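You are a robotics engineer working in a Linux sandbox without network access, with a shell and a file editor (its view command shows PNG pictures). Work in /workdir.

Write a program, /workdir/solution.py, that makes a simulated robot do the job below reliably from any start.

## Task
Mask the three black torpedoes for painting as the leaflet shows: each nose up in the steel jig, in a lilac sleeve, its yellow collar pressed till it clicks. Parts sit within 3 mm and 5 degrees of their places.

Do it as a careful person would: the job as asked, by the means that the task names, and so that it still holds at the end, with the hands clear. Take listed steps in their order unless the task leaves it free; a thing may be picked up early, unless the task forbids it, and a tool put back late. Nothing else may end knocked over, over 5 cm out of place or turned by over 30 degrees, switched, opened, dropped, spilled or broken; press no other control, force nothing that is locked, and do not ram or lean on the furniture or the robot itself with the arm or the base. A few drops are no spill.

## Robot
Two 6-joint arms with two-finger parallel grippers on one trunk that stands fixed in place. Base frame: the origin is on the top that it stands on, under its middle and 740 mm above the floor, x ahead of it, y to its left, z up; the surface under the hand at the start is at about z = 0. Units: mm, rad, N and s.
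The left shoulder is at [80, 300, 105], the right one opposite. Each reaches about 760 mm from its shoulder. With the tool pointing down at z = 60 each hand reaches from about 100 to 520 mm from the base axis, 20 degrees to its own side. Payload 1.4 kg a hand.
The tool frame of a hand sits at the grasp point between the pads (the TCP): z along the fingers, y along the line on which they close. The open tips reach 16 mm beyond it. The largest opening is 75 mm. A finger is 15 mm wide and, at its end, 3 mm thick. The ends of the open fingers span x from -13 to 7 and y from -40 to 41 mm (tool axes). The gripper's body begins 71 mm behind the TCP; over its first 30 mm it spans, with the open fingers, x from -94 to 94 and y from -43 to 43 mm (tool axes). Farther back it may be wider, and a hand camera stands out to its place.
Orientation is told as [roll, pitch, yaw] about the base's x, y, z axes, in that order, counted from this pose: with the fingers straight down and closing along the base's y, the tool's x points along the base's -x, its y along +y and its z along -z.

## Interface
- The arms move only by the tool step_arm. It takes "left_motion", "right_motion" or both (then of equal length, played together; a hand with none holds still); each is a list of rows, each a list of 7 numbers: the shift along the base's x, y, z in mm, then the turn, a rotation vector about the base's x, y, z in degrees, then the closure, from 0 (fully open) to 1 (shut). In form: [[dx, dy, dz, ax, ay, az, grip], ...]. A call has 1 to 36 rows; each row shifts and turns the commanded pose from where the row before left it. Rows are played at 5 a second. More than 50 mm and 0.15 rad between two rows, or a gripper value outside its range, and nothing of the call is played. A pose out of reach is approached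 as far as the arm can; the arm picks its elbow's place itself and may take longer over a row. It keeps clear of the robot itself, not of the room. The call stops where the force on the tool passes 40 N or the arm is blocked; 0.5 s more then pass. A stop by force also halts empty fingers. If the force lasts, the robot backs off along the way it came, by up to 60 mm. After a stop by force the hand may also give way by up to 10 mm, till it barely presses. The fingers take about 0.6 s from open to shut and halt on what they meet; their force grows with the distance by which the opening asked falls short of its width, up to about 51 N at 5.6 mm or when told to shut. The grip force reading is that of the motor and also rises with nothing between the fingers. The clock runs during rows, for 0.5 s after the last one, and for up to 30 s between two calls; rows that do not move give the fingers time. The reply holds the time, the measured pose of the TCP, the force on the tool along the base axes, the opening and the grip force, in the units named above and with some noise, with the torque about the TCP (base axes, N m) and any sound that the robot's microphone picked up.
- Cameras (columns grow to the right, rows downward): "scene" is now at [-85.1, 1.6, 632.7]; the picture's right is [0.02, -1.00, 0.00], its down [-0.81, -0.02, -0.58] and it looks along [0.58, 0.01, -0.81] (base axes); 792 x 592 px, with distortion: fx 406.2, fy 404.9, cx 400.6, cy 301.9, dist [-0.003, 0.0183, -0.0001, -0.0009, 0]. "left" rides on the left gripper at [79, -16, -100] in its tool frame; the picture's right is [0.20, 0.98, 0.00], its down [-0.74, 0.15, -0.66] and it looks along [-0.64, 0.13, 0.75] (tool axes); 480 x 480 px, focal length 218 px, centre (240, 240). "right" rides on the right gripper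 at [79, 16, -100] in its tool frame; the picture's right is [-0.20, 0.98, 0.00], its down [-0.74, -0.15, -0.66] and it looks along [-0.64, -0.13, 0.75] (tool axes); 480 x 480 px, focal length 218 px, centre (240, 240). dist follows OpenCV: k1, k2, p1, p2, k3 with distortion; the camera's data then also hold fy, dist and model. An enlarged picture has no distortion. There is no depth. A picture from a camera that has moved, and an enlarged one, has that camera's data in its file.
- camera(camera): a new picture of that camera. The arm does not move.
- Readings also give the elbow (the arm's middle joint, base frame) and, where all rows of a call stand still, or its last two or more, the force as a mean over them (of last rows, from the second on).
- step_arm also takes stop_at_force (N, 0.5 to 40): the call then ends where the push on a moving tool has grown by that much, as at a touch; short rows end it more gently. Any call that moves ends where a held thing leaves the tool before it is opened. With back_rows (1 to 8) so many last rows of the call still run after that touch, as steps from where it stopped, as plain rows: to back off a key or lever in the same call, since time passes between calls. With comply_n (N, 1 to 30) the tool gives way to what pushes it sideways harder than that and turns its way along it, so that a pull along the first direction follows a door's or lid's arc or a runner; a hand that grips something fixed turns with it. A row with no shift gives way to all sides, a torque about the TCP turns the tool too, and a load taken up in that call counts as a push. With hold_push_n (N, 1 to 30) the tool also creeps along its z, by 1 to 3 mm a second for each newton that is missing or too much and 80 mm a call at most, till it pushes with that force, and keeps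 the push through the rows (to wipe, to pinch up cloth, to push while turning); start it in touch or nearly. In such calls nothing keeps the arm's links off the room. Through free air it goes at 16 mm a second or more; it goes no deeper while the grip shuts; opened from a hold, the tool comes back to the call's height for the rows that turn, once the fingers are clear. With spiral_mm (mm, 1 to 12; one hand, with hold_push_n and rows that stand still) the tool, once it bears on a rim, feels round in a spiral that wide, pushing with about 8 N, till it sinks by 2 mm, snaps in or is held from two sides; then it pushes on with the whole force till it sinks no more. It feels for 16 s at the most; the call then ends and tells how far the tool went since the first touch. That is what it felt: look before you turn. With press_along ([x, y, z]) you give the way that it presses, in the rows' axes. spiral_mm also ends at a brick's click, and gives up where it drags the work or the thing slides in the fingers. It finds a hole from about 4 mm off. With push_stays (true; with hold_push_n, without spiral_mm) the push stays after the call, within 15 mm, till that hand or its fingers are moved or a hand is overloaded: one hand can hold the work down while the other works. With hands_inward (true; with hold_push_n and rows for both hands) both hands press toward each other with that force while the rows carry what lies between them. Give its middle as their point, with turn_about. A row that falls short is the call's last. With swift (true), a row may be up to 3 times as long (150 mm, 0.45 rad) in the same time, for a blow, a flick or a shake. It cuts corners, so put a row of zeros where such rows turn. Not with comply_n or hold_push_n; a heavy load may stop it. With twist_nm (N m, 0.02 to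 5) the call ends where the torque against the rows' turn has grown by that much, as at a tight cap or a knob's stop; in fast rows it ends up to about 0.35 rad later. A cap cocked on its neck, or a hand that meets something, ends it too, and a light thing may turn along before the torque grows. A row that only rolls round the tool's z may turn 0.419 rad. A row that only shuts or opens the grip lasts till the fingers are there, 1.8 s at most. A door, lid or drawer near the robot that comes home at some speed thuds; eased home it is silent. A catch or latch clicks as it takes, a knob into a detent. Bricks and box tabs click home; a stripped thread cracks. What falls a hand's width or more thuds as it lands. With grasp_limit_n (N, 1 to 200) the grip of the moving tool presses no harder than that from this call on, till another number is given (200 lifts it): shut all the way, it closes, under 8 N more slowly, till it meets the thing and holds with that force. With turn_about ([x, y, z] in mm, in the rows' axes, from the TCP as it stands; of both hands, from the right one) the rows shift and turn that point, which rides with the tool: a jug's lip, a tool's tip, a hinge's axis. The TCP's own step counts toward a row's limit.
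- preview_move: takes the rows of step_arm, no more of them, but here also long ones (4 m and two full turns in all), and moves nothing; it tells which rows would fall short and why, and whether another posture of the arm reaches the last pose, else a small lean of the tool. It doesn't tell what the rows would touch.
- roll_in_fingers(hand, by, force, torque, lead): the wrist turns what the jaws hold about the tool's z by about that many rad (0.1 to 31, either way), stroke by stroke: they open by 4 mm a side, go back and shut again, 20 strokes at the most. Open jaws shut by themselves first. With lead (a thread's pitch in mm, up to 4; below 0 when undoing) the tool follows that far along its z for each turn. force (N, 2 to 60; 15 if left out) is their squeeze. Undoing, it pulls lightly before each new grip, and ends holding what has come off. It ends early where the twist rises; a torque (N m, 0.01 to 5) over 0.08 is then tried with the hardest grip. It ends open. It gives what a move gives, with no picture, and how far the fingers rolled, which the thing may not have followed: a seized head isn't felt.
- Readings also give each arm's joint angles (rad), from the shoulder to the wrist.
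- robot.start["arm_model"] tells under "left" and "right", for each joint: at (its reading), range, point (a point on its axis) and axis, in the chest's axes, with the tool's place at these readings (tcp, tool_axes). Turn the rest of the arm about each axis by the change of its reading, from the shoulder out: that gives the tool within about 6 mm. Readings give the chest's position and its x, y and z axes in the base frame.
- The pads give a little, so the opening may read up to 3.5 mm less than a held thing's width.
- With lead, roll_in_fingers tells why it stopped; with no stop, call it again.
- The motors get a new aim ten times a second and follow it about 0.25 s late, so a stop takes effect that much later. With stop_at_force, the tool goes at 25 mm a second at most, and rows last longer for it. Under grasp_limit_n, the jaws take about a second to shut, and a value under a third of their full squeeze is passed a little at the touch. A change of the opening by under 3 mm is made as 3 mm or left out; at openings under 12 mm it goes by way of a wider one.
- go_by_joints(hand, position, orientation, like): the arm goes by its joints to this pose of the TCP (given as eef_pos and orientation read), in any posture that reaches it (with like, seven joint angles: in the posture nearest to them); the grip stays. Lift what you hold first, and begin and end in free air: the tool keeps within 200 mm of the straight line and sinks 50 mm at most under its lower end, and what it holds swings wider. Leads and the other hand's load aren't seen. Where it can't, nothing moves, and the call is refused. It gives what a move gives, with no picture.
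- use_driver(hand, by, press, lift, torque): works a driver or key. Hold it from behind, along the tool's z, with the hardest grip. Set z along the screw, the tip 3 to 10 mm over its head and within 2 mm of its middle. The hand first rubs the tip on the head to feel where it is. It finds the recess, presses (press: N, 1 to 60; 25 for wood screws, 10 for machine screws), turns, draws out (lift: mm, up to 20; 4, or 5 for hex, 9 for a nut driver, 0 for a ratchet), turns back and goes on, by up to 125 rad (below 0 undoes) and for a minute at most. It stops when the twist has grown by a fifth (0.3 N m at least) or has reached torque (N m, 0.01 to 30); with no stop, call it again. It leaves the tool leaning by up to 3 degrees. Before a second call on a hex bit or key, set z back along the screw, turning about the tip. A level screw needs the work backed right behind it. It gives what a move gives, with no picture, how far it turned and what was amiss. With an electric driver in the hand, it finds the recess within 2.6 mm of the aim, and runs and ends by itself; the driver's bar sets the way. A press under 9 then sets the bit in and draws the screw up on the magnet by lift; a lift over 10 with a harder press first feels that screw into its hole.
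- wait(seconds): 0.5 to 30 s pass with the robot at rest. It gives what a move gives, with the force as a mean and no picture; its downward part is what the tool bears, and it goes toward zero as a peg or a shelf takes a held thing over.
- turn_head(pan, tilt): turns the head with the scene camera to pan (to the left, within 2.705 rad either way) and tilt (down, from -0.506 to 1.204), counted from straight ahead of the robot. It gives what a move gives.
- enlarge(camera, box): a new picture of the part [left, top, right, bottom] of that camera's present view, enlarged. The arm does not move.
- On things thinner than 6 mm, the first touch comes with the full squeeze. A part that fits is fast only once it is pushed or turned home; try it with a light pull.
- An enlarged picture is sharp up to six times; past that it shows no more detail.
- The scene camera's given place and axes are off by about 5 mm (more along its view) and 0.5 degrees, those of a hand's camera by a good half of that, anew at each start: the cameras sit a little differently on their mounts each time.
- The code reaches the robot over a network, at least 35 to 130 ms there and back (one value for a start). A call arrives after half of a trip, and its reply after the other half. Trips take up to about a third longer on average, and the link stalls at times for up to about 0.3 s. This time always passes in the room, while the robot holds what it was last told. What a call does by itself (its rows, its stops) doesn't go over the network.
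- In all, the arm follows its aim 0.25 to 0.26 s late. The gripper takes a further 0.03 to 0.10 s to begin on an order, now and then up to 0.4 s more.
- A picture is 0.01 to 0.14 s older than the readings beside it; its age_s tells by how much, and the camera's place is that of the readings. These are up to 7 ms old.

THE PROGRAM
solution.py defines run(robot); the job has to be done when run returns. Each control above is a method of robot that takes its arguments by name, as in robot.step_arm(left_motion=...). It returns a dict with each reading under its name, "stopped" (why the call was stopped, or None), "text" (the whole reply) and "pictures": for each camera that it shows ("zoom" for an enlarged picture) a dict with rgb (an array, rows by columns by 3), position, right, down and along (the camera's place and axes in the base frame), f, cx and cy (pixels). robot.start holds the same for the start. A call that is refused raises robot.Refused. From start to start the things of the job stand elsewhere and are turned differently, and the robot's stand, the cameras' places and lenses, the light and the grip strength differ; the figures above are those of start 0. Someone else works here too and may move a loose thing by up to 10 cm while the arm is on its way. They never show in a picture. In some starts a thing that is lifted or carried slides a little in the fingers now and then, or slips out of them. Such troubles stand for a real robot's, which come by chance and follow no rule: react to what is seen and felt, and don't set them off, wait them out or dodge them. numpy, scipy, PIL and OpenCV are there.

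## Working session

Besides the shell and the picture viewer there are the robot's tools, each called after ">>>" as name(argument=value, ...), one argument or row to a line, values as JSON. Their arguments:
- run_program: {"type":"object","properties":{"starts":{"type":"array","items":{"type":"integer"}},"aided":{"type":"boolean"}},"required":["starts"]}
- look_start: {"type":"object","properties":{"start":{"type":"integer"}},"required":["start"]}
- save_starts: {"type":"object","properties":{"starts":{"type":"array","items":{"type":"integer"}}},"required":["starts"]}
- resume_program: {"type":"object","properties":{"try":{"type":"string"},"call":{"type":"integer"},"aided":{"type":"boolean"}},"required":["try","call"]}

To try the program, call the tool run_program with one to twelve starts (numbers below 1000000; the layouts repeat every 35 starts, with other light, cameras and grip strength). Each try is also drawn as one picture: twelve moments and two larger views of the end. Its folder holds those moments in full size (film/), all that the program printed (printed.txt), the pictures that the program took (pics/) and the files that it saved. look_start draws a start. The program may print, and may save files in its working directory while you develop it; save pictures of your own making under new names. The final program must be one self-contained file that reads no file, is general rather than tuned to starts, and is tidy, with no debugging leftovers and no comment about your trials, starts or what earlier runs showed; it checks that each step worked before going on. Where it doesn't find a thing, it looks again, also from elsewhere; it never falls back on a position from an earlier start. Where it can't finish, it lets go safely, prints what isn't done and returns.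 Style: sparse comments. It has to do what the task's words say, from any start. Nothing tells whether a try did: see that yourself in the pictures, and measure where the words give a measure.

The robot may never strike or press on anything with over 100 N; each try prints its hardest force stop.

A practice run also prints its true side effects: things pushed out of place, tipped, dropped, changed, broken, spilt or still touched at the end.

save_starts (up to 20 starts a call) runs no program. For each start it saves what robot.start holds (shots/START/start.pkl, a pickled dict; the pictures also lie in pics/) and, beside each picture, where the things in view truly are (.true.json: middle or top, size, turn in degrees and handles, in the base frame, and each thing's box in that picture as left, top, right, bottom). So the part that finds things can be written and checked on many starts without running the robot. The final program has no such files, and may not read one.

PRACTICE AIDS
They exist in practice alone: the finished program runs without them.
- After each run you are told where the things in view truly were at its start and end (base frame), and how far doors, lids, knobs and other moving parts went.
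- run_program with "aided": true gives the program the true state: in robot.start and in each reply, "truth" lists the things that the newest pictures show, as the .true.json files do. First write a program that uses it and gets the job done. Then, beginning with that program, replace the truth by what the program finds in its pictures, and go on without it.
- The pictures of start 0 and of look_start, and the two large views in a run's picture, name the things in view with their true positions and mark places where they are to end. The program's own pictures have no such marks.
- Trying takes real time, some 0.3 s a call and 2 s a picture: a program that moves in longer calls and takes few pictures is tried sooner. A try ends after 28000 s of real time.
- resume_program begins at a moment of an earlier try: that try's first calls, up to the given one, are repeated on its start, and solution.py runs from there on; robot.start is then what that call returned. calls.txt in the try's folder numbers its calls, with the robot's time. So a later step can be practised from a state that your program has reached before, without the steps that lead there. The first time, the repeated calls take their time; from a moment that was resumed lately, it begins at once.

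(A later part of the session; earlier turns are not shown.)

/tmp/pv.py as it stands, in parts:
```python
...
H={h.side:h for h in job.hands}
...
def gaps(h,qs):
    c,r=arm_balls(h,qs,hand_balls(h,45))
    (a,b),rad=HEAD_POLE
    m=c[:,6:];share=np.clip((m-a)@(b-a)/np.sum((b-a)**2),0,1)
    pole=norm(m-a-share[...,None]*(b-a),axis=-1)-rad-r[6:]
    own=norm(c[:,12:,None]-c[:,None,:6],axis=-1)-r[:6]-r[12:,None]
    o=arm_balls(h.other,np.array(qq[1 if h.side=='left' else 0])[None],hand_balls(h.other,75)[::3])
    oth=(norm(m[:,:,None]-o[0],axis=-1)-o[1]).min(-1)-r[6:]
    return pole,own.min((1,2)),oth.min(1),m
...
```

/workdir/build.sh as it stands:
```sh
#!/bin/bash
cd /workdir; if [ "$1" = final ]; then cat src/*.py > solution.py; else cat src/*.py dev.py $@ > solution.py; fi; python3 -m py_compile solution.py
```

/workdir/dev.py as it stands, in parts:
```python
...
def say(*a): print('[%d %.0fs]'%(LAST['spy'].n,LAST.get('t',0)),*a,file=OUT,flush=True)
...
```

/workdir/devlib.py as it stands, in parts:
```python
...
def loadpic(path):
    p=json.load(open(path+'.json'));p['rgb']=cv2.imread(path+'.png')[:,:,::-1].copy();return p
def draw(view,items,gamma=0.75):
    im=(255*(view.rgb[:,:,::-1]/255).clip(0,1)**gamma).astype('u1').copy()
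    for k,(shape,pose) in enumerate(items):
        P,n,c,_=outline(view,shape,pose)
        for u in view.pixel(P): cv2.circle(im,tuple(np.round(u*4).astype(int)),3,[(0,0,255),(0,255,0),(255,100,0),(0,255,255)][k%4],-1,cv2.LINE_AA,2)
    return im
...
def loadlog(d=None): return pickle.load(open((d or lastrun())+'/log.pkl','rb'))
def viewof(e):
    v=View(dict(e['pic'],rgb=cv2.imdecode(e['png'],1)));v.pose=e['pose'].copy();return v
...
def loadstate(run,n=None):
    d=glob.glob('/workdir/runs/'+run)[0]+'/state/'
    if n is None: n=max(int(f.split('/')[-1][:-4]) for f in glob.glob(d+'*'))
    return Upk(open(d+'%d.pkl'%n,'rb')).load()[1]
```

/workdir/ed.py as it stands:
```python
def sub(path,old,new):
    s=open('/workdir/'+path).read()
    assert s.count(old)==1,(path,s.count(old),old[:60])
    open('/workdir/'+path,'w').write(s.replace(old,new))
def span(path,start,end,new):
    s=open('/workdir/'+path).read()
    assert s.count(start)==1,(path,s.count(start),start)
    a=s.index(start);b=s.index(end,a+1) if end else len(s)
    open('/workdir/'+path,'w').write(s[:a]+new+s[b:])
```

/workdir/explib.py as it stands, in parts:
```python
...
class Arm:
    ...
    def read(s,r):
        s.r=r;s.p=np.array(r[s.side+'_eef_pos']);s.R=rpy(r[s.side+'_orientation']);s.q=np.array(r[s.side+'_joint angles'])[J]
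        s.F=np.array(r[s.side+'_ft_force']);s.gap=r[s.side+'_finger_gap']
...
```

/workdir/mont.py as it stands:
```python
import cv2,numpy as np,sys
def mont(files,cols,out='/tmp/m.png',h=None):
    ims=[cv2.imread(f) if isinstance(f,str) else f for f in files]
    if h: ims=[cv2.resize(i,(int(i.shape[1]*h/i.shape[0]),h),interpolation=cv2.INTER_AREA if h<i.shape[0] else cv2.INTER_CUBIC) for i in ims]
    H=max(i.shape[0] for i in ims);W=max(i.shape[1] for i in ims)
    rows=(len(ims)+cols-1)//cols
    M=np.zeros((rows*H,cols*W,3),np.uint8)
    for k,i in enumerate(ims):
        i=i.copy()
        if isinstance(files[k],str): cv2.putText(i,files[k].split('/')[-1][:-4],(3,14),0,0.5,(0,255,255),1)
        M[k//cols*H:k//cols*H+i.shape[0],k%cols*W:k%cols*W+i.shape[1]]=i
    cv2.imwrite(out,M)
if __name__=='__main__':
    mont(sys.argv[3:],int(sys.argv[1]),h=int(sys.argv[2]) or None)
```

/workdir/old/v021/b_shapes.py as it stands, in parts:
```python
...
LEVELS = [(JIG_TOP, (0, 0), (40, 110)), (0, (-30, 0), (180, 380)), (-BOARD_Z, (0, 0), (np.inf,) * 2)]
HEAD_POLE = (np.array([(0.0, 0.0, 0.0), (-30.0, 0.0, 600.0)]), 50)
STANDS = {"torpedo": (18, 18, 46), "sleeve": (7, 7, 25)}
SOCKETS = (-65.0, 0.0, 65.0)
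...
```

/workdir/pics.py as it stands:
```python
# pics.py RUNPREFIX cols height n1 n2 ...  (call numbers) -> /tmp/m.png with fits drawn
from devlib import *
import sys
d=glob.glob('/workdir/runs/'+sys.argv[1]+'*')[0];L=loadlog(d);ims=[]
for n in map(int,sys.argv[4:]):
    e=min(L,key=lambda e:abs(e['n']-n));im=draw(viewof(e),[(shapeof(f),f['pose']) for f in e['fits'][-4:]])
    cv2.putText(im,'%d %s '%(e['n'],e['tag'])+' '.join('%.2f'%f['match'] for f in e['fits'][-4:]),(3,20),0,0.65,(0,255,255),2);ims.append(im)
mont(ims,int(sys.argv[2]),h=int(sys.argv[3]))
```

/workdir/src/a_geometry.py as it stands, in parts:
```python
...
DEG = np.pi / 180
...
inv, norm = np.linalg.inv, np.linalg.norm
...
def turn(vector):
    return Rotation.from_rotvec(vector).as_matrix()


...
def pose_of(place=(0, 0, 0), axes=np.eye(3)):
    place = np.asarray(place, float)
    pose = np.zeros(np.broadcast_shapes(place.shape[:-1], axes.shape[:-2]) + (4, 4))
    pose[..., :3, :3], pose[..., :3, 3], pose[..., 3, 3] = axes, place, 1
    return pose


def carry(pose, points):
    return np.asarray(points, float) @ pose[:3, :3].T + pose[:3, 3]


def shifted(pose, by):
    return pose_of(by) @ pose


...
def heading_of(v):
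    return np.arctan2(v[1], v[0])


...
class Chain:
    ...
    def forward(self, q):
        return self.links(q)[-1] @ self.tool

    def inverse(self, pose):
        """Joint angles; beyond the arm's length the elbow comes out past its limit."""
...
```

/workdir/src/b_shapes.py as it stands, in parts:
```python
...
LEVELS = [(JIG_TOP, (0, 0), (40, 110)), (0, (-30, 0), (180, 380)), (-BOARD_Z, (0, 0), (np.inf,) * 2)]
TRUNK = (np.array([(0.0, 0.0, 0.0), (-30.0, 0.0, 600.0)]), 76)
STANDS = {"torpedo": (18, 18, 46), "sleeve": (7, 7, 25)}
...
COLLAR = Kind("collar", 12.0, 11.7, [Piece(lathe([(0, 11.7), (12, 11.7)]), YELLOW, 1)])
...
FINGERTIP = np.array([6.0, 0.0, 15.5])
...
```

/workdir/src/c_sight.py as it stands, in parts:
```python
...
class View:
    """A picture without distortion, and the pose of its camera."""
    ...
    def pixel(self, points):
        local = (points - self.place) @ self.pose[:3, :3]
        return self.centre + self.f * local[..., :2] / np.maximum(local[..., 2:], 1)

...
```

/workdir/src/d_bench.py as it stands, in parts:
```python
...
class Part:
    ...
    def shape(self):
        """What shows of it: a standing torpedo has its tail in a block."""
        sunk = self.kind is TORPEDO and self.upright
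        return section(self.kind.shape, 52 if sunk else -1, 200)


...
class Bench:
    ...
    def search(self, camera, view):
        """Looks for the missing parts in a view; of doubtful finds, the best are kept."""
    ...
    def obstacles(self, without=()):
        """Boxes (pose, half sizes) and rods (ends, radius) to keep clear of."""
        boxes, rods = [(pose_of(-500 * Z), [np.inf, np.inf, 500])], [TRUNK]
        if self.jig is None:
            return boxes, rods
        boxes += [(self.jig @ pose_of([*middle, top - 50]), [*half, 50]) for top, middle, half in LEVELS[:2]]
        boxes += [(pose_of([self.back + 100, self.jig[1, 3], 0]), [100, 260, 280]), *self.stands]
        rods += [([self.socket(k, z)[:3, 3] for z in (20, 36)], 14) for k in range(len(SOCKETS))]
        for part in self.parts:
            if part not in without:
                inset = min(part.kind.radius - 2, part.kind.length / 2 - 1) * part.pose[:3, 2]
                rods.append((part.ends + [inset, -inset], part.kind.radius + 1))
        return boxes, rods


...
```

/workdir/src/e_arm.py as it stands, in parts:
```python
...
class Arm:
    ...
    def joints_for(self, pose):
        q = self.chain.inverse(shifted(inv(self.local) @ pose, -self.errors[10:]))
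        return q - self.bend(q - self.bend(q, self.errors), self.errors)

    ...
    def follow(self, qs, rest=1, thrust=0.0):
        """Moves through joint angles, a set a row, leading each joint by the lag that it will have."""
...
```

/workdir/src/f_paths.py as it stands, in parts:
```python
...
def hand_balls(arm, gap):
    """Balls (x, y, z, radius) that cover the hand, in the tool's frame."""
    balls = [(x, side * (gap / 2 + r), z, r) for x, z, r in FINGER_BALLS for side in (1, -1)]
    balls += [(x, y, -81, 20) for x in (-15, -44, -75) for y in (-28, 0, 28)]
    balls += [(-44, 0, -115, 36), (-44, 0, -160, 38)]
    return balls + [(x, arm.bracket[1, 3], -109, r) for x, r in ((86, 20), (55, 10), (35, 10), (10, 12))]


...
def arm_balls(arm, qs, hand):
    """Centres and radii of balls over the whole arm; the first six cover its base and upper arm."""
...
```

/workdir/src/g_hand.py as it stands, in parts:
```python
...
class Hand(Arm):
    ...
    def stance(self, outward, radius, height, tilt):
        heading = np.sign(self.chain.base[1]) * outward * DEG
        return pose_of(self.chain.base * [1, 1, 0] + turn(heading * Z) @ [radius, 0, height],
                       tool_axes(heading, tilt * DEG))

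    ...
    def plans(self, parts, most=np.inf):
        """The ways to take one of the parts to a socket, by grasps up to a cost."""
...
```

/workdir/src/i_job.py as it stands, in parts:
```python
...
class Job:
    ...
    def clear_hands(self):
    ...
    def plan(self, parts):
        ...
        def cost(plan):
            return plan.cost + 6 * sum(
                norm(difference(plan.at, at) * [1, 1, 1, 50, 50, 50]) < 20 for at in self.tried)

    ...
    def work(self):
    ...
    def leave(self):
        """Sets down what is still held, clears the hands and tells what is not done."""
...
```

```bash
cd /workdir && cat x1.py && tail -3 solution.py && grep -c restate_aim solution.py
```

```text
RESUME='/workdir/runs/022_start80/state/%d.pkl'%max(n for n in [int(f[:-4]) for f in os.listdir('/workdir/runs/022_start80/state')] if n<355)
TRUNK=(TRUNK[0],50)
hook(Hand,'stance',lambda h,r,t,*a:a[0]!=20 and say('SEEK',h.side,a))
RESUME='/workdir/runs/022_start80/state/%d.pkl'%max(n for n in [int(f[:-4]) for f in os.listdir('/workdir/runs/022_start80/state')] if n<355)
TRUNK=(TRUNK[0],50)
3
```

>>> resume_program(
  try="022_start80",
  call=347,
)

```text
start 80: the program ran to its end; ended at 543 s after 68 calls; force stops 0; side effects: none; picture: runs/024_start80/film.png
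truly, at the start (base frame, mm): primed torpedo middle [357.0, 30.0, 94.0], turned -90.0 degrees; lilac masking sleeve middle [387.0, -349.0, 59.0], turned -89.0 degrees; primed torpedo middle [322.0, 85.0, 94.0], turned -90.0 degrees; lilac masking sleeve middle [352.0, -405.0, 59.0], turned -90.0 degrees; primed torpedo middle [287.0, 140.0, 94.0], turned -90.0 degrees; lilac masking sleeve middle [317.0, -460.0, 59.0], turned -90.0 degrees; yellow masking collar middle [212.0, -441.0, 16.0], turned 64.0 degrees; yellow masking collar middle [138.0, -195.0, 16.0], turned -43.0 degrees; yellow masking collar middle [179.0, -123.0, 16.0], turned -92.0 degrees; blue tray middle [197.0, 585.0, 13.0], turned -90.0 degrees; spray jig middle [337.0, -160.0, 33.0], turned -90.0 degrees; masking board middle [307.0, -160.0, 28.0], turned -90.0 degrees
truly, at the end (base frame, mm): primed torpedo middle [337.0, -95.0, 100.0], turned -120.0 degrees; lilac masking sleeve middle [337.0, -225.0, 105.0], turned -47.0 degrees; primed torpedo middle [337.0, -160.0, 100.0], turned -134.0 degrees; lilac masking sleeve middle [337.0, -160.0, 105.0], turned -58.0 degrees; primed torpedo middle [337.0, -225.0, 100.0], turned -128.0 degrees; lilac masking sleeve middle [337.0, -95.0, 105.0], turned -46.0 degrees; yellow masking collar middle [337.0, -160.0, 160.0], turned 153.0 degrees; yellow masking collar middle [337.0, -225.0, 160.0], turned -28.0 degrees; yellow masking collar middle [337.0, -95.0, 160.0], turned -65.0 degrees; spray jig middle [337.0, -160.0, 33.0], turned -90.0 degrees; blue tray middle [197.0, 585.0, 13.0], turned -90.0 degrees; masking board middle [307.0, -160.0, 28.0], turned -90.0 degrees
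```

```bash
cd /workdir && grep -E "PLAN|TROUBLE|RESTATED|!!|grip \(0|PUT|END" runs/024_start80/dev.txt | cut -c1-200
```

```text
[360 469s] PLAN 2.4s cost 19.0 left collar [ 143.4 -203.8   15.9] tilt 52 head -81
[371 487s]    grip (0, 2) gap 17.8 N 4.6
[405 534s]    !! None ['heard: snap']
[415 543s] END real 103s cpu 7s
```

```bash
cd /workdir && cat > x1.py <<'E'
RESUME='/workdir/runs/022_start80/state/347.pkl'
def resumed(tag,job,*o):
    job.clear_hands();h=job.hands[0]
    try:
        q=np.array([-1.55,-0.43,0.87,0.6,0.04,0.0]);h.follow(np.linspace(h.q,q,14)[1:])
    except Trouble: say('lead',(h.chain.inverse(h.aim)-h.q)*1000)
    job.work();job.leave()
E
./build.sh x1.py
```

```text
(no output)
```

>>> resume_program(
  try="022_start80",
  call=347,
)

```text
start 80: the program ran to its end; ended at 695 s after 164 calls; force stops 0; side effects: none; picture: runs/025_start80/film.png
truly, at the start (base frame, mm): primed torpedo middle [357.0, 30.0, 94.0], turned -90.0 degrees; lilac masking sleeve middle [387.0, -349.0, 59.0], turned -89.0 degrees; primed torpedo middle [322.0, 85.0, 94.0], turned -90.0 degrees; lilac masking sleeve middle [352.0, -405.0, 59.0], turned -90.0 degrees; primed torpedo middle [287.0, 140.0, 94.0], turned -90.0 degrees; lilac masking sleeve middle [317.0, -460.0, 59.0], turned -90.0 degrees; yellow masking collar middle [212.0, -441.0, 16.0], turned 64.0 degrees; yellow masking collar middle [138.0, -195.0, 16.0], turned -43.0 degrees; yellow masking collar middle [179.0, -123.0, 16.0], turned -92.0 degrees; blue tray middle [197.0, 585.0, 13.0], turned -90.0 degrees; spray jig middle [337.0, -160.0, 33.0], turned -90.0 degrees; masking board middle [307.0, -160.0, 28.0], turned -90.0 degrees
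truly, at the end (base frame, mm): primed torpedo middle [337.0, -95.0, 100.0], turned -120.0 degrees; lilac masking sleeve middle [337.0, -225.0, 105.0], turned -47.0 degrees; primed torpedo middle [337.0, -160.0, 100.0], turned -134.0 degrees; lilac masking sleeve middle [337.0, -160.0, 105.0], turned -58.0 degrees; primed torpedo middle [337.0, -225.0, 100.0], turned -129.0 degrees; lilac masking sleeve middle [337.0, -95.0, 105.0], turned -46.0 degrees; yellow masking collar middle [337.0, -160.0, 160.0], turned 153.0 degrees; yellow masking collar middle [337.0, -225.0, 160.0], turned -29.0 degrees; yellow masking collar middle [337.0, -95.0, 160.0], turned -65.0 degrees; spray jig middle [337.0, -160.0, 33.0], turned -90.0 degrees; blue tray middle [197.0, 585.0, 13.0], turned -90.0 degrees; masking board middle [307.0, -160.0, 28.0], turned -90.0 degrees
the left arm fell short
the left arm stopped in row 8 (left hand): the held thing left the tool; the commanded pose is now the measured one
the right arm stopped in row 6 (right hand): the held thing left the tool; the commanded pose is now the measured one
All three torpedoes are masked.
```

```bash
cd /workdir && grep -E "PLAN|TROUBLE|RESTATED|!!|grip \(0|PUT|END|lead|Error" runs/025_start80/dev.txt | cut -c1-250
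```

```text
[363 485s] PLAN 2.1s cost 44.7 left collar [ 143.4 -203.8   15.9] tilt 44 head -111
[371 497s]    !! None ["left hand out of reach, approached as far as the arm can: row 1 (row 1: the arm would meet the robot's body; short by 7.0 mm and 0.035 rad)"]
[371 497s] TROUBLE the left arm fell short
[376 510s] RESTATED lead [-10.1   6.1 -16.8  14.0  18.9 -14.9]
[382 510s] PLAN 0.5s cost 45.5 left collar [ 143.4 -203.8   15.9] tilt 44 head -141
[396 534s]    grip (0, 2) gap 17.8 N 4.7
[397 536s]    !! stopped in row 8 (left hand): the held thing left the tool; the commanded pose is now the measured one ['stopped in row 8 (left hand): the held thing left the tool; the commanded pose is now the measured one']
[397 536s] TROUBLE the left arm stopped in row 8 (left hand): the held thing left the tool; the commanded pose is now the measured one
[408 548s] PLAN 0.6s cost 46.7 right collar [ 143.6 -206.5   15.9] tilt 0 head 3
[420 567s]    grip (0, 2) gap 18.3 N 3.8
[421 569s]    !! stopped in row 6 (right hand): the held thing left the tool; the commanded pose is now the measured one ['stopped in row 6 (right hand): the held thing left the tool; the commanded pose is now the measured one']
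[421 569s] TROUBLE the right arm stopped in row 6 (right hand): the held thing left the tool; the commanded pose is now the measured one
[431 577s] PLAN 0.6s cost 48.0 right collar [ 144.5 -207.9   15.9] tilt 20 head 107
[443 598s]    grip (0, 2) gap 17.8 N 4.7
[450 615s] PUT DOWN 3.5s [244.3 -53.3  75.8]
[458 626s] PLAN 1.0s cost 0.7 right collar [245.0 -51.6  16.0] tilt 30 head 53
[470 647s]    grip (0, 2) gap 18.9 N 4.2
[501 686s]    !! None ['heard: snap']
[511 694s] END real 234s cpu 18s
```

```bash
cd /workdir && cat > mv.py <<'E'
# mv.py RUN a-b c-d ... : prints the moves
from devlib import *
import sys
d=glob.glob('/workdir/runs/'+sys.argv[1]+'*')[0];R=[tuple(map(int,a.split('-'))) for a in sys.argv[2:]]
for m in pickle.load(open(d+'/moves.pkl','rb')):
    if any(a<=m['n']<=b for a,b in R):
        print(m['n'],m['side'][0],'tip',carry(m['pose'],FINGERTIP).round(1),'q',m['q'],'lead',((m['qa']-m['q'])*1000).round().astype(int),'F',m['F'],m['gap'],m.get('who',''))
E
python3 mv.py 025_start80 348-353 364-372 390-398 414-422 439-444 | cut -c1-190; python3 pics.py 025_start80 3 400 368 389 414 405 428 437
```

```text
348 r tip [ 275.6 -382.5  310.3] q [-0.26 -0.5  -0.    1.28 -0.08  0.1 ] lead [  3   5 -17  20  -1   1] F [1.6 2.  0.3] 40.3 travel/park
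349 l tip [72.2 62.5 44.5] q [-1.55 -0.42  0.87  0.6   0.04 -0.01] lead [ -7   7  14 -17  10   6] F [1.1 0.3 1.9] 75.0 resumed/run
351 l tip [277.8 379.4 319.2] q [ 0.35 -0.54 -0.03  1.2  -0.    0.02] lead [ 8 -7 -9 13 -8 -7] F [ 1.4 -1.6 -3.4] 75.0 travel/park
364 l tip [329.9 -96.5 220.1] q [-0.9   0.35 -0.5   1.01 -0.29  0.27] lead [  1  13  -6   7 -10   7] F [-5.1  3.8 -4.6] 44.9 
365 l tip [ 146.6 -194.8   61. ] q [-1.32  0.41  0.07  0.38 -0.38  0.4 ] lead [ -7  19  12 -18 -11   9] F [0.4 0.7 2.4] 44.9 travel/pick
367 l tip [ 147.4 -197.3   62.6] q [-1.33  0.41  0.06  0.38 -0.38  0.38] lead [ -9  -1 -16  -3  11 -10] F [-0.2  2.4 -1.8] 44.9 slide/new
368 l tip [ 145.1 -202.6   19. ] q [-1.34  0.48  0.13  0.24 -0.37  0.38] lead [ -9  17  13 -17   7 -10] F [ 0.7 -0.4  3.2] 44.9 slide/new
370 l tip [ 144.3 -201.5   17.7] q [-1.34  0.48  0.13  0.25 -0.37  0.38] lead [ -4  11   2  17 -14   6] F [-0.3  0.9  0.4] 44.9 
372 l tip [ 143.8 -201.6   17.9] q [-1.34  0.48  0.13  0.25 -0.37  0.38] lead [ 0 -1  1 -1  0  0] F [-1.5  3.   0. ] 44.9 
390 l tip [ 144.9 -203.8   19.8] q [-1.27  0.69 -0.25  0.74 -0.68  0.98] lead [ -3  19   2 -15 -16  12] F [-1.5  3.1  0.2] 44.9 
391 l tip [ 143.5 -203.8   14.7] q [-1.27  0.68 -0.23  0.71 -0.68  0.97] lead [ -6  20  14 -15  10 -11] F [1.6 0.  1.6] 44.9 slide/new
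392 l tip [ 143.3 -202.9   11.8] q [-1.27  0.68 -0.22  0.7  -0.68  0.97] lead [ -3  10  14 -18   4 -15] F [ 0.6 -1.6  1.8] 44.9 
393 l tip [ 143.5 -203.6   11.5] q [-1.27  0.68 -0.22  0.69 -0.68  0.96] lead [ -3   5   4 -14 -13  -7] F [0.6 0.3 1.3] 44.9 
394 l tip [ 143.9 -205.8   12.1] q [-1.27  0.68 -0.21  0.68 -0.68  0.96] lead [ -1   3   0  -6 -17  14] F [ 0.1 -1.4  0.9] 44.9 
395 l tip [ 143.4 -202.8   12. ] q [-1.27  0.68 -0.22  0.7  -0.68  0.97] lead [ -1   1 -17  12  -9  10] F [-2.   3.3 -1.2] 44.9 
396 l tip [ 143.7 -204.    13.7] q [-1.27  0.68 -0.22  0.7  -0.68  0.96] lead [ -1   3 -16  15  -8  12] F [-1.2  2.6  0. ] 17.8 
398 l tip [ 143.1 -202.5   46.6] q [-1.27  0.67 -0.34  0.85 -0.68  0.97] lead [-1 -1  4 -4  1  1] F [ 0.3 -1.  -0.2] 0.0 
415 r tip [ 139.9 -207.3   13.2] q [ 0.61 -0.28  0.89  1.07  0.    0.57] lead [  4  13  10 -10  16  -6] F [0.9 0.8 2.1] 45.4 slide/new
416 r tip [ 140.5 -207.1   15.3] q [ 0.61 -0.3   0.89  1.07  0.    0.58] lead [ 5  2  2 13 13 13] F [1.9 1.4 0. ] 45.4 
417 r tip [ 140.4 -206.4   15.3] q [ 0.61 -0.3   0.89  1.08  0.    0.6 ] lead [ 1 21  2  5 10  4] F [-0.5  1.2 -0.3] 45.4 
418 r tip [ 141.4 -206.    13.6] q [ 0.61 -0.29  0.89  1.07  0.    0.58] lead [  0  16   0  -5  14 -11] F [-0.7 -0.2  1.5] 45.4 
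419 r tip [ 140.4 -207.    13.9] q [ 0.61 -0.29  0.89  1.07  0.    0.58] lead [ 0 12 -1 16 16 -3] F [0.6 0.3 0.2] 45.4 
420 r tip [ 139.1 -207.7   14.1] q [ 0.61 -0.29  0.89  1.08  0.    0.58] lead [-2 11 -1 10 17 -5] F [-0.2  1.8  0.1] 18.3 
422 r tip [ 140.  -208.1   47.3] q [ 0.6  -0.33  0.78  1.23  0.    0.57] lead [ 0 -3  1  0  1  2] F [-0.3  0.6  0.1] 0.0 
439 r tip [ 145.2 -213.1   21.1] q [ 1.23 -0.03  0.78  1.21 -0.2  -0.6 ] lead [  5 -12  -2 -12 -13   2] F [ 0.7  1.2 -1.1] 44.9 
440 r tip [ 146.2 -215.6   15.6] q [ 1.22 -0.01  0.8   1.18 -0.21 -0.59] lead [ -6  12   9 -13  -3   6] F [-1.2 -0.5  2.2] 44.9 slide/new
441 r tip [ 144.8 -213.4   15.4] q [ 1.23 -0.01  0.8   1.18 -0.2  -0.6 ] lead [  4 -11   1 -12  10 -10] F [ 1.7  1.6 -1.2] 44.9 
442 r tip [ 145.2 -212.4   15.7] q [ 1.23 -0.02  0.8   1.18 -0.2  -0.6 ] lead [ -1 -11   0 -12 -13 -12] F [ 0.5  1.1 -0.2] 44.9 
443 r tip [ 145.7 -212.5   15.9] q [ 1.23 -0.02  0.8   1.18 -0.21 -0.6 ] lead [  0 -12   1 -13 -10 -10] F [-0.2  0.2  0.1] 17.8 
444 r tip [ 146.2 -213.8   56. ] q [ 1.22 -0.09  0.69  1.36 -0.21 -0.59] lead [ -6  -9 -18  13  10   8] F [-0.3  0.  -2.6] 17.8 slide/new
```

View /tmp/m.png

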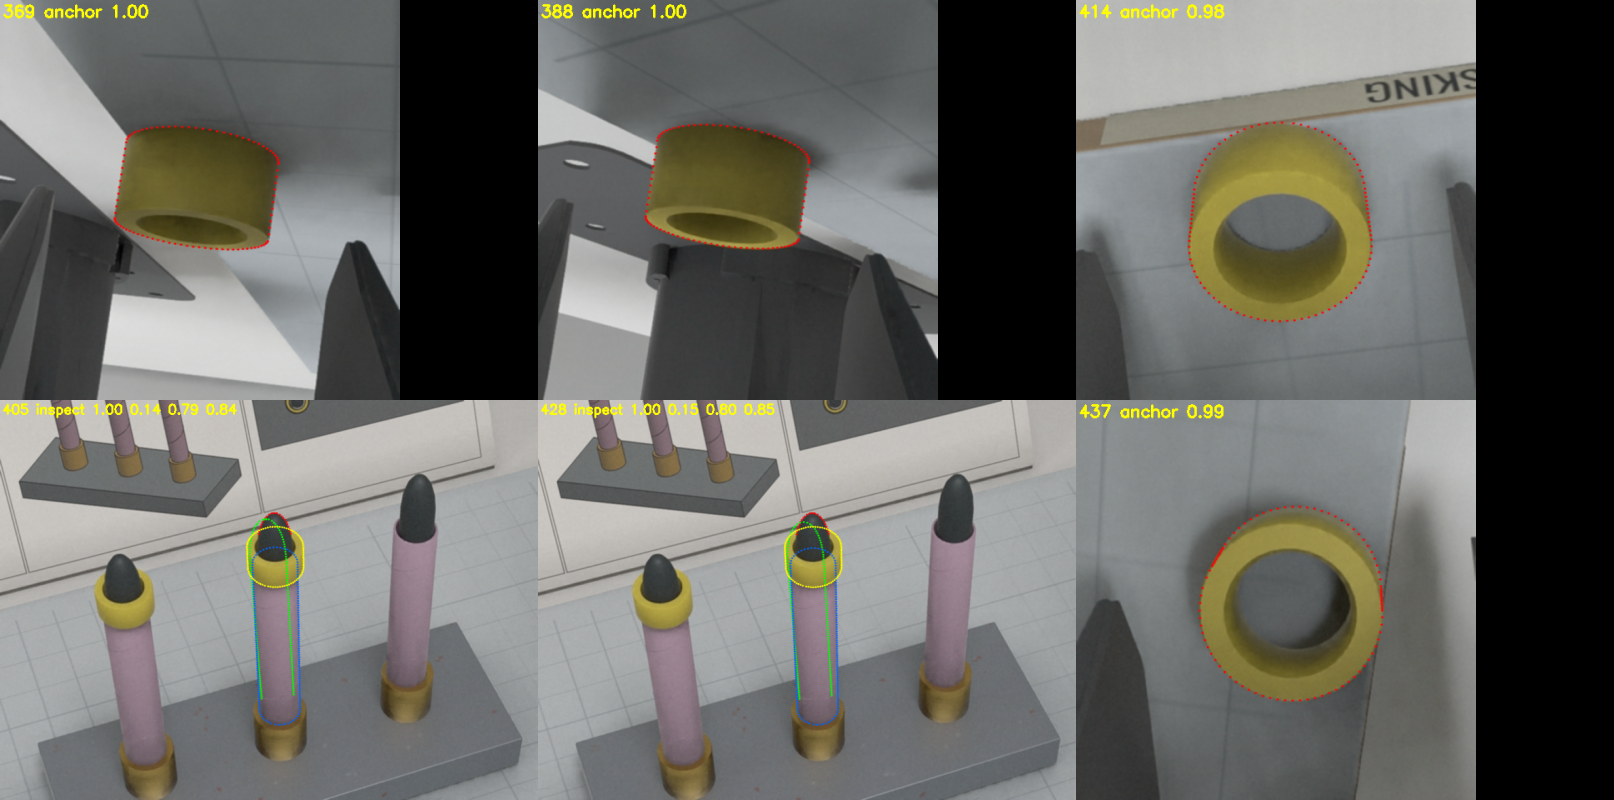

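```bash
cd /workdir && python3 - <<'E'
from devlib import *
L=loadlog('runs/025_start80')
e=[e for e in L if e['tag']=='survey'][0];v=viewof(e)
im=draw(v,[])
for x in range(40,161,20):
    for y in list(range(-420,-179,20))+list(range(180,421,20)):
        u=v.pixel(np.array([x,y,0.]));cv2.circle(im,tuple(u.round().astype(int)),1,(0,0,255) if (x==120 or abs(y)==200) else (255,0,0),-1)
v2=View(loadpic('runs/022_start80/pics/000_scene'));im2=draw(v2,[])
for x in range(40,161,20):
    for y in list(range(-420,-179,20))+list(range(180,421,20)):
        u=v2.pixel(np.array([x,y,0.]));cv2.circle(im2,tuple(u.round().astype(int)),1,(0,0,255) if (x==120 or abs(y)==200) else (255,0,0),-1)
print(im.shape)
mont([im[im.shape[0]//2:,im.shape[1]//3:],im2[296:,264:]],1,h=700)
E
```

```text
(588, 792, 3)
```

View /tmp/m.png

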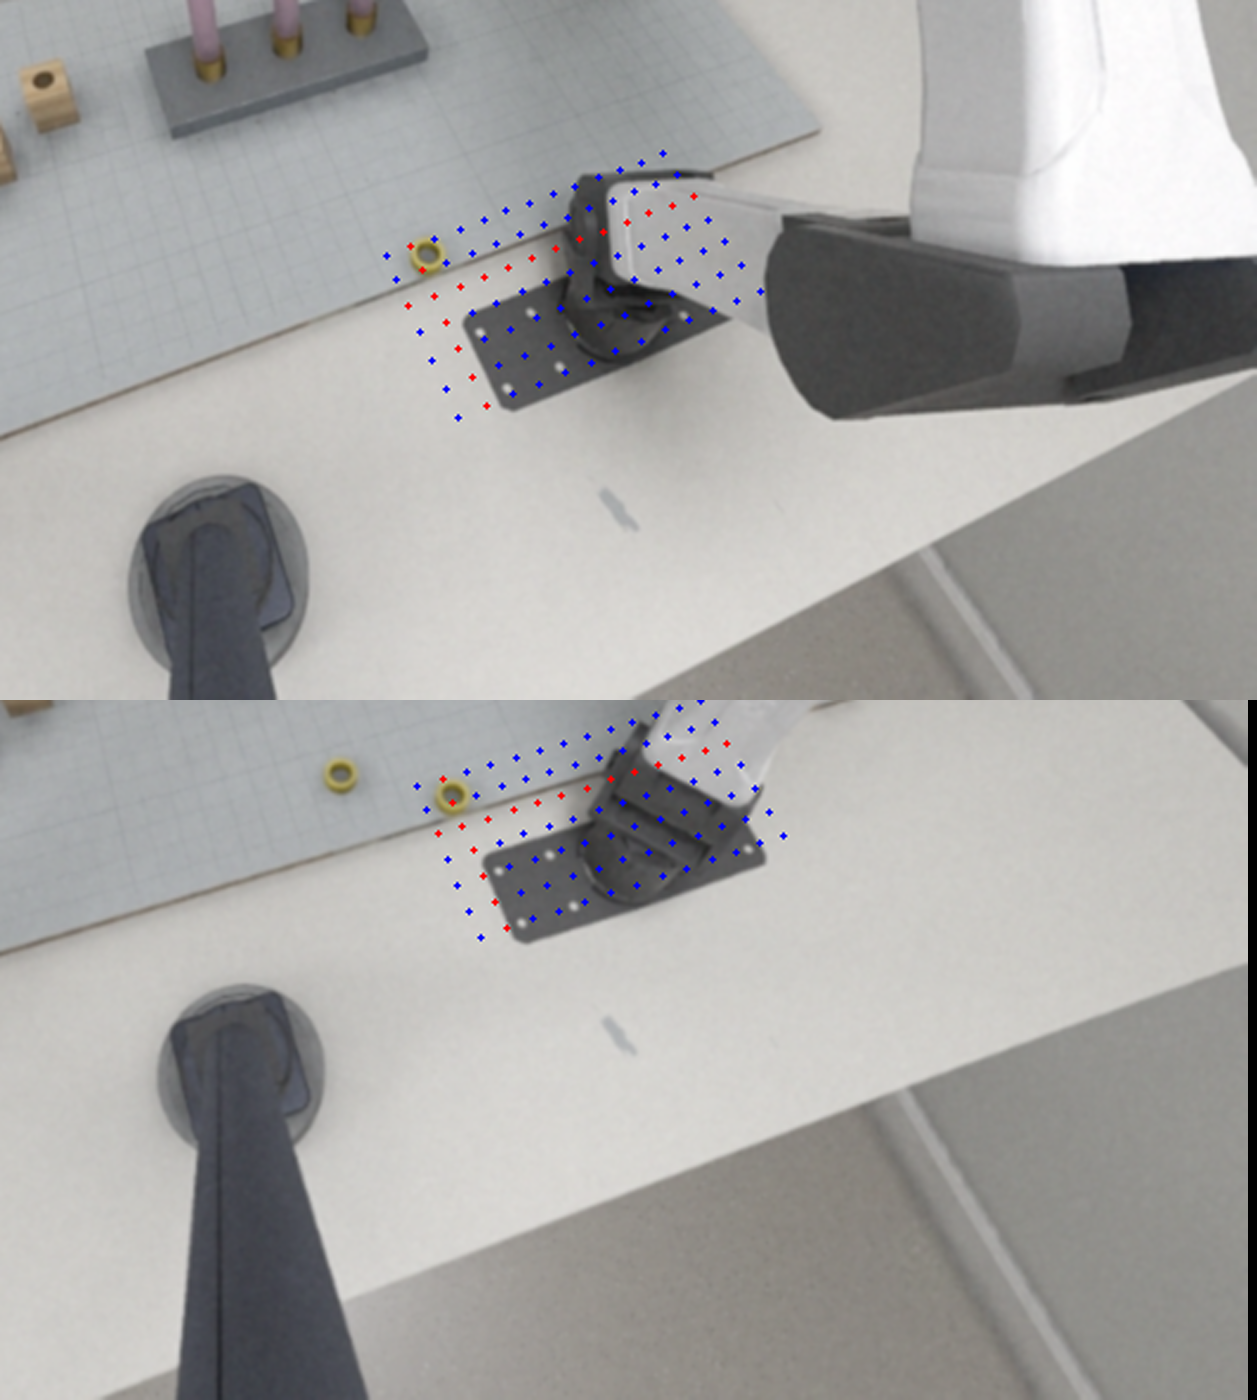

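```bash
cd /workdir && cat > /tmp/pv2.py <<'E'
exec(open('/tmp/pv.py').read().split('ok=[]')[0])
def plate(h,m,r):
    g=[norm(np.maximum(abs(m-[60,s*300,0])-[36,100,15],0),axis=-1)-r for s in (1,-1)]
    return np.min(g,0)
ok=[]
for side,qs,text in out:
    h=H[side];pole,own,oth,m=gaps(h,qs);r=arm_balls(h,qs,hand_balls(h,45))[1][6:];pl=plate(h,m,r)
    k=37 if 'every row' in text else int(re.search(r'rows? (\d+)',text).group(1))
    ok.append((pole[:k,:6].min(),pole[:k,6:].min(),own[:k].min(),pl[:k].min()))
    if k<37 and own[k]>0 and 'other arm' not in text: print(side,k,'pole %.0f'%pole[k].min(),pole[k].argmin(),'own %.0f other %.0f plate %.0f'%(own[k],oth[k],pl[k].min()),m[k,pl[k].argmin()].round())
print(np.sort(np.array(ok),0)[:15].round().T)
for run,ns in (('022_start80',(365,368,399,426)),('025_start80',(368,370,396,420,443)),('017_start45',(382,)),('024_start80',(366,367,368,369,370))):
  for mm in pickle.load(open('runs/'+run+'/moves.pkl','rb')):
    if mm['n'] in ns:
        h=H[mm['side']];qs=np.array([mm['q'],mm['qa']]);pole,own,oth,m=gaps(h,qs);print(run,mm['n'],pole.min(1),own,oth,plate(h,m,r).min(1))
E
sed -i 's/(a,b),rad=HEAD_POLE/(a,b),rad=TRUNK[0],50/' /tmp/pv.py; python3 /tmp/pv2.py
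```

```text
left 35 pole -22 47 own 215 other 125 plate 95 [ 139. -117.   46.]
left 32 pole 24 5 own 17 other 283 plate 29 [ 81. 184.  42.]
left 35 pole 93 0 own 15 other 358 plate 35 [ 85. 410.  52.]
left 34 pole -21 47 own 204 other 135 plate 159 [141. -65. 107.]
left 34 pole -63 47 own 194 other 150 plate 187 [124. -47. 123.]
left 33 pole -13 35 own 74 other 189 plate 101 [94. 98. 34.]
left 36 pole 45 34 own 21 other 305 plate 47 [ 54. 181.  61.]
left 35 pole 13 4 own 228 other 62 plate 28 [  74. -177.   35.]
right 35 pole 44 1 own 237 other 2 plate 21 [113. 237.  31.]
right 36 pole 142 0 own 31 other 407 plate 33 [  55. -436.   23.]
right 36 pole -32 46 own 165 other 151 plate 114 [67. 88. 46.]
right 36 pole 49 2 own 251 other 13 plate -3 [ 96. 237.  13.]
right 36 pole 8 30 own 126 other 187 plate 88 [113. -94.   3.]
right 35 pole -13 44 own 94 other 196 plate 80 [ 113. -121.   74.]
right 35 pole -46 47 own 201 other 159 plate 222 [111.  56. 187.]
right 36 pole 61 0 own 10 other 329 plate 27 [  83. -391.   62.]
right 36 pole 1 1 own 156 other 1 plate 38 [ 58. 183.  52.]
right 34 pole -13 5 own 99 other 206 plate 93 [  20. -112.   85.]
right 35 pole 45 35 own 14 other 303 plate 36 [  66. -163.   29.]
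right 36 pole -24 34 own 91 other 218 plate 73 [ 113. -126.   70.]
[[-78. -45. -40. -39. -31. -28. -25. -18. -17. -15. -14. -14. -13. -12.  -9.]
 [-51. -40. -37. -35. -28. -26. -25. -20. -19. -17. -17. -14. -12. -11.  -9.]
 [-13. -13. -12. -12. -11. -11. -11. -10.  -9.  -9.  -9.  -9.  -9.  -8.  -8.]
 [ 17.  24.  25.  33.  34.  35.  35.  36.  36.  37.  38.  41.  42.  44.  45.]]
022_start80 365 [17.58 15.16] [245.48 245.65] [44.29 38.29] [35.4  10.85]
022_start80 368 [17.62 16.2 ] [245.55 246.6 ] [44.19 34.26] [34.35 15.91]
022_start80 399 [17.43 16.9 ] [245.18 246.58] [44.86 35.73] [24.46 10.88]
022_start80 426 [21.73 21.77] [248.15 249.55] [38.04 28.96] [23.56 10.83]
025_start80 368 [50.72 48.05] [245.04 245.53] [47.16 42.06] [18.96  7.83]
025_start80 370 [50.42 49.09] [244.76 244.22] [47.52 46.53] [17.86 12.25]
025_start80 396 [69.7  69.37] [225.48 224.66] [36.88 36.43] [20.29 21.32]
025_start80 420 [134.81 134.69] [22.94 21.19] [416.28 416.3 ] [39.93 36.3 ]
025_start80 443 [72.67 72.87] [28.85 31.12] [275.87 275.84] [28.82 31.31]
017_start45 382 [53.49 51.84] [230.16 230.98] [30.91 27.56] [14.75  8.94]
024_start80 367 [16.73 17.76] [246.15 245.5 ] [39.65 44.57] [20.57 12.94]
024_start80 368 [16.78 17.24] [246.18 246.46] [39.49 37.43] [21.17 21.97]
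024_start80 369 [17.51 19.34] [245.7  245.31] [39.23 42.06] [16.57  9.23]
024_start80 370 [17.6  18.42] [245.76 245.73] [39.28 40.08] [17.03 15.97]
```

```bash
cd /workdir && python3 - <<'E'
from ed import *
sub('src/b_shapes.py','TRUNK = (np.array([(0.0, 0.0, 0.0), (-30.0, 0.0, 600.0)]), 76)','''HEAD_POLE = (np.array([(0.0, 0.0, 0.0), (-30.0, 0.0, 600.0)]), 50)
BASE_PLATES = [(pose_of([60, y, 0]), (52, 116, 40)) for y in (-300, 300)]''')
sub('src/d_bench.py','[(pose_of(-500 * Z), [np.inf, np.inf, 500])], [TRUNK]','[(pose_of(-500 * Z), [np.inf, np.inf, 500]), *BASE_PLATES], [HEAD_POLE]')
sub('src/i_job.py','plan.cost + 6 * sum(','plan.cost + 12 * sum(')
E
cat cmap.py; python3 - <<'E'
from devlib import *
job=loadstate('025_start80',347)
for dx,dy in ((0,0),(-6,0),(-6,-10),(6,10),(-6,10)):
    part=job.bench.loose[0];p=Part(COLLAR,shifted(part.pose,[dx,dy,0]));job.bench.loose.append(p);job.bench.loose.remove(part)
    for h in job.hands: h.local=np.eye(4);h.reading=h.chain.forward(h.joints_for(h.stance(20,225,330,52)))
    P=sorted((pl for h in job.hands for pl in h.plans([p])),key=lambda p:p.cost)
    print(p.middle,len(P),[(pl.hand.side[0],round(pl.cost,1),round(np.arccos(-pl.hold[2,2])/DEG),round(heading_of(np.cross(pl.at[:3,1],Z))/DEG)) for pl in P[:7]])
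    job.bench.loose=[part]
E
```

```text
import os;os.environ['OMP_NUM_THREADS']='1';os.environ['OPENBLAS_NUM_THREADS']='1'
import sys;sys.path.insert(0,'/workdir')
from devlib import *
from multiprocessing import Pool
def one(a):
    run,x,y=a
    job=loadstate(run);b=job.bench
    b.stacks[1].pop('collar',None)
    z=[BOARD_Z+r for r,m,h in LEVELS if (abs(np.array([x,y])-m)<h).all()][0]
    p=Part(COLLAR,pose_of([b.jig[0,3]+x,b.jig[1,3]+y,z]));b.loose=[p]
    if any((abs(s[0][:2,3]-p.middle[:2])<np.array(s[1][:2])+11).all() for s in b.stands) or any(norm(h.chain.base[:2]-p.middle[:2])<55 for h in job.hands): return '#'
    c=min((q.cost for h in job.hands for q in h.plans([p])),default=np.inf)
    return '.' if c<8 else 'o' if c<40 else 'R' if c<np.inf else 'X'
ys=range(440,-441,-40)
for run in sys.argv[1:]:
    print(run,loadstate(run).bench.jig[:2,3])
    with Pool() as P:
        for x in range(140,-261,-40): print('%5d'%x,' '.join(P.map(one,[(run,x,y) for y in ys])),flush=True)Traceback (most recent call last):
  File "<stdin>", line 2, in <module>
  File "/workdir/devlib.py", line 25, in loadstate
    return Upk(open(d+'%d.pkl'%n,'rb')).load()[1]
               ~~~~^^^^^^^^^^^^^^^^^^^
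FileNotFoundError: [Errno 2] No such file or directory: '/workdir/runs/025_start80/state/347.pkl'
```

```bash
cd /workdir && cat > /tmp/pl.py <<'E'
import sys;sys.path.insert(0,'/workdir')
from devlib import *
job=loadstate('022_start80',374)
for dx,dy in ((0,0),(-6,0),(-6,-10),(6,10),(-6,10),(0,-50),(10,-100),(40,-100)):
    part=job.bench.loose[0];p=Part(COLLAR,shifted(part.pose,[dx,dy,0]));job.bench.loose.append(p);job.bench.loose.remove(part)
    for h in job.hands: h.local=np.eye(4);h.reading=h.chain.forward(h.joints_for(h.stance(20,225,330,52)))
    P=sorted((pl for h in job.hands for pl in h.plans([p])),key=lambda p:p.cost)
    print(p.middle,len(P),[(pl.hand.side[0],round(float(pl.cost),1),round(np.arccos(-pl.hold[2,2])/DEG),round(heading_of(np.cross(pl.at[:3,1],Z))/DEG)) for pl in P[:7]])
    job.bench.loose=[part]
E
python3 /tmp/pl.py
```

```text
[ 143.4  -203.81   15.94] 8 [('r', 45.8, 0, 4), ('l', 48.7, 44, -156), ('r', 49.7, 0, -11), ('l', 50.1, 44, -141), ('l', 51.8, 36, -141), ('l', 52.9, 44, -126), ('r', 53.2, 20, 34)]
[ 137.4  -203.81   15.94] 4 [('r', 47.8, 0, 6), ('l', 51.3, 44, -156), ('r', 52.7, 0, -9), ('r', 53.2, 20, 21)]
[ 137.4  -213.81   15.94] 0 []
[ 149.4  -193.81   15.94] 48 [('r', 9.3, 24, -25), ('r', 9.7, 24, -40), ('r', 9.9, 24, 125), ('r', 9.9, 24, 140), ('r', 10.1, 30, -25), ('r', 10.4, 30, 125), ('r', 10.6, 24, 5)]
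[ 137.4  -193.81   15.94] 12 [('r', 44.3, 0, 9), ('l', 47.1, 44, -156), ('r', 47.2, 0, -6), ('r', 49.7, 15, 9), ('l', 50.9, 36, -141), ('l', 50.9, 44, -141), ('r', 51.2, 0, -21)]
[ 143.4  -253.81   15.94] 0 []
[ 153.4  -303.81   15.94] 0 []
[ 183.4  -303.81   15.94] 8 [('r', 45.8, 20, -47), ('r', 47.2, 20, -32), ('r', 47.2, 20, -62), ('r', 47.7, 0, -47), ('r', 51.0, 20, 73), ('r', 51.1, 20, -77), ('r', 52.7, 0, 58)]
```

```bash
cd /workdir && sed -i 's/(52, 116, 40)/(44, 108, 25)/' src/b_shapes.py && python3 /tmp/pl.py; python3 - <<'E'
import glob,re,numpy as np
for f in sorted(glob.glob('/workdir/runs/0*/dev.txt')):
    if f.split('/')[-2][:3] not in('011','013','014','015','017','022'): continue
    prev=None
    for l in open(f):
        if 'SURVEY' in l:
            cur=[(k,np.array(p.split(),float)) for k,p in re.findall(r' ([cts])\[([^\]]*)\]',l)]
            if prev:
                for k,c in cur:
                    old=[p for kk,p in prev if kk==k]
                    gone=[p for p in old if min(np.linalg.norm(p-x) for _,x in cur)>5]
                    if gone and min(np.linalg.norm(c-p) for p in old)>5:
                        g=min(gone,key=lambda p:np.linalg.norm(p-c));print(f.split('/')[-2],k,g,c,round(np.linalg.norm(c-g)),re.search(r's (\[[^\]]*\])',l.split('SURVEY')[1]).group(1))
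            prev=cur
E
ls shots | head -3; ls shots/0 shots/0/pics; nproc
```

```text
[ 143.4  -203.81   15.94] 18 [('l', 19.6, 52, -81), ('l', 45.3, 36, -126), ('l', 45.5, 44, -141), ('r', 45.8, 0, 4), ('l', 46.5, 44, -126), ('l', 47.3, 44, -111), ('l', 48.0, 44, -96)]
[ 137.4  -203.81   15.94] 11 [('l', 47.3, 44, -141), ('r', 47.8, 0, 6), ('l', 48.6, 36, -126), ('l', 50.0, 44, -126), ('l', 50.0, 36, -111), ('l', 51.3, 44, -156), ('l', 51.4, 44, -111)]
[ 137.4  -213.81   15.94] 4 [('l', 49.7, 44, -141), ('l', 50.0, 44, -126), ('l', 51.4, 44, -111), ('l', 52.4, 44, -96)]
[ 149.4  -193.81   15.94] 64 [('r', 7.6, 24, -40), ('r', 7.9, 24, 140), ('r', 8.5, 30, -40), ('r', 9.3, 24, -25), ('r', 9.5, 24, 125), ('r', 10.1, 30, -25), ('r', 10.4, 30, 125)]
[ 137.4  -193.81   15.94] 25 [('r', 13.4, 24, -36), ('r', 13.4, 24, 144), ('r', 44.3, 0, 9), ('l', 45.5, 44, -141), ('l', 46.1, 36, -126), ('l', 46.6, 44, -156), ('r', 47.2, 0, -6)]
[ 143.4  -253.81   15.94] 0 []
[ 153.4  -303.81   15.94] 0 []
[ 183.4  -303.81   15.94] 8 [('r', 45.8, 20, -47), ('r', 47.2, 20, -32), ('r', 47.2, 20, -62), ('r', 47.7, 0, -47), ('r', 51.0, 20, 73), ('r', 51.1, 20, -77), ('r', 52.7, 0, 58)]
011_start0 c [254. 115.  16.] [255.  31.  16.] 84 [389.6  -8.0]
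013_start10 c [ 142. -203.   16.] [242.  72.  16.] 293 [ 340.9 -168.4]
014_start17 c [ 305. -322.   16.] [ 393. -349.   16.] 92 [ 394.8 -114.3]
014_start25 c [291. 174.  16.] [366. 148.  16.] 79 [398.1 -13.7]
014_start30 s [448. -98.  59.] [ 412. -153.   59.] 66 [397.9  91.9]
015_start33 t [327.  23.  94.] [ 392. -110.   94.] 148 [ 340.7 -222.2]
015_start33 s [ 353. -467.   59.] [ 336. -458.   59.] 19 [ 340.7 -222.2]
015_start33 c [ 184. -177.   16.] [ 215. -119.   16.] 66 [ 340.7 -222.2]
017_start24 c [ 272. -128.   16.] [ 300. -174.   16.] 54 [ 395.0 -108.0]
017_start27 c [ 230. -165.   16.] [ 211. -229.   16.] 67 [ 387.3 -116.4]
017_start28 c [ 215. -129.   16.] [ 236. -222.   16.] 95 [ 389.1 -108.2]
017_start45 c [ 143. -202.   16.] [239.  12.  16.] 235 [ 342.5 -167.1]
022_start70 c [273. 173.  16.] [291. 223.  16.] 53 [391.8 -10.9]
022_start76 c [ 236. -355.   16.] [ 264. -313.   16.] 50 [ 390.7 -112.2]
022_start80 c [ 143. -204.   16.] [ 149. -212.   16.] 10 [ 342.8 -169.8]
022_start80 c [ 149. -212.   16.] [243.  73.  16.] 300 [ 342.8 -169.8]
0
1
10
shots/0:
pics
start.pkl

shots/0/pics:
000_left.json
000_left.png
000_left.true.json
000_right.json
000_right.png
000_right.true.json
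000_scene.json
000_scene.png
000_scene.true.json
2
```

```bash
cd /workdir && cat > mc.py <<'E'
import os;os.environ['OMP_NUM_THREADS']='1';os.environ['OPENBLAS_NUM_THREADS']='1'
from devlib import *
from multiprocessing import Pool
def one(s):
    T=json.load(open('shots/%d/pics/000_scene.true.json'%s));T=T if isinstance(T,list) else T['things']
    job=loadstate('022_start80',374);b=job.bench;rng=np.random.default_rng(s)
    for h in job.hands: h.local=np.eye(4);h.reading=h.chain.forward(h.joints_for(h.stance(20,225,330,52)))
    at=lambda w:[np.array(t['centre'],float) for t in T if w in t['name']]
    d=(at('jig')[0]-b.jig[:3,3])*[1,1,0];b.jig=shifted(b.jig,d);b.back+=d[0]
    for st in b.stacks:
        for p in st.values(): p.pose=shifted(p.pose,d)
    b.stands=[(pose_of([*c[:2],10]),STANDS[w]) for w in STANDS for c in at(w)]
    out=[]
    for c in at('collar'):
        for _ in range(14):
            p=c+turn(rng.uniform(0,7)*Z)@X*rng.uniform(50,100);p[2]=10;l=carry(inv(b.jig),p)
            if l[0]<-210+12 or (abs(l[:2])<[40+25,110+25]).all() or any(norm(st[0][:2,3]-p[:2])<st[1][0]+28 for st in b.stands): continue
            part=Part(COLLAR,pose_of(p));b.loose=[part]
            out.append((s,p.round(),any(True for h in job.hands for q in h.plans([part]))))
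    return out
with Pool(2) as P: R=sum(P.map(one,range(35)),[])
print(len(R),sum(not r[2] for r in R));print([(r[0],r[1][:2].astype(int).tolist()) for r in R if not r[2]])
E
python3 mc.py
```

```text
1021 3
[(4, [161, -308]), (33, [155, -256]), (33, [146, -253])]
```

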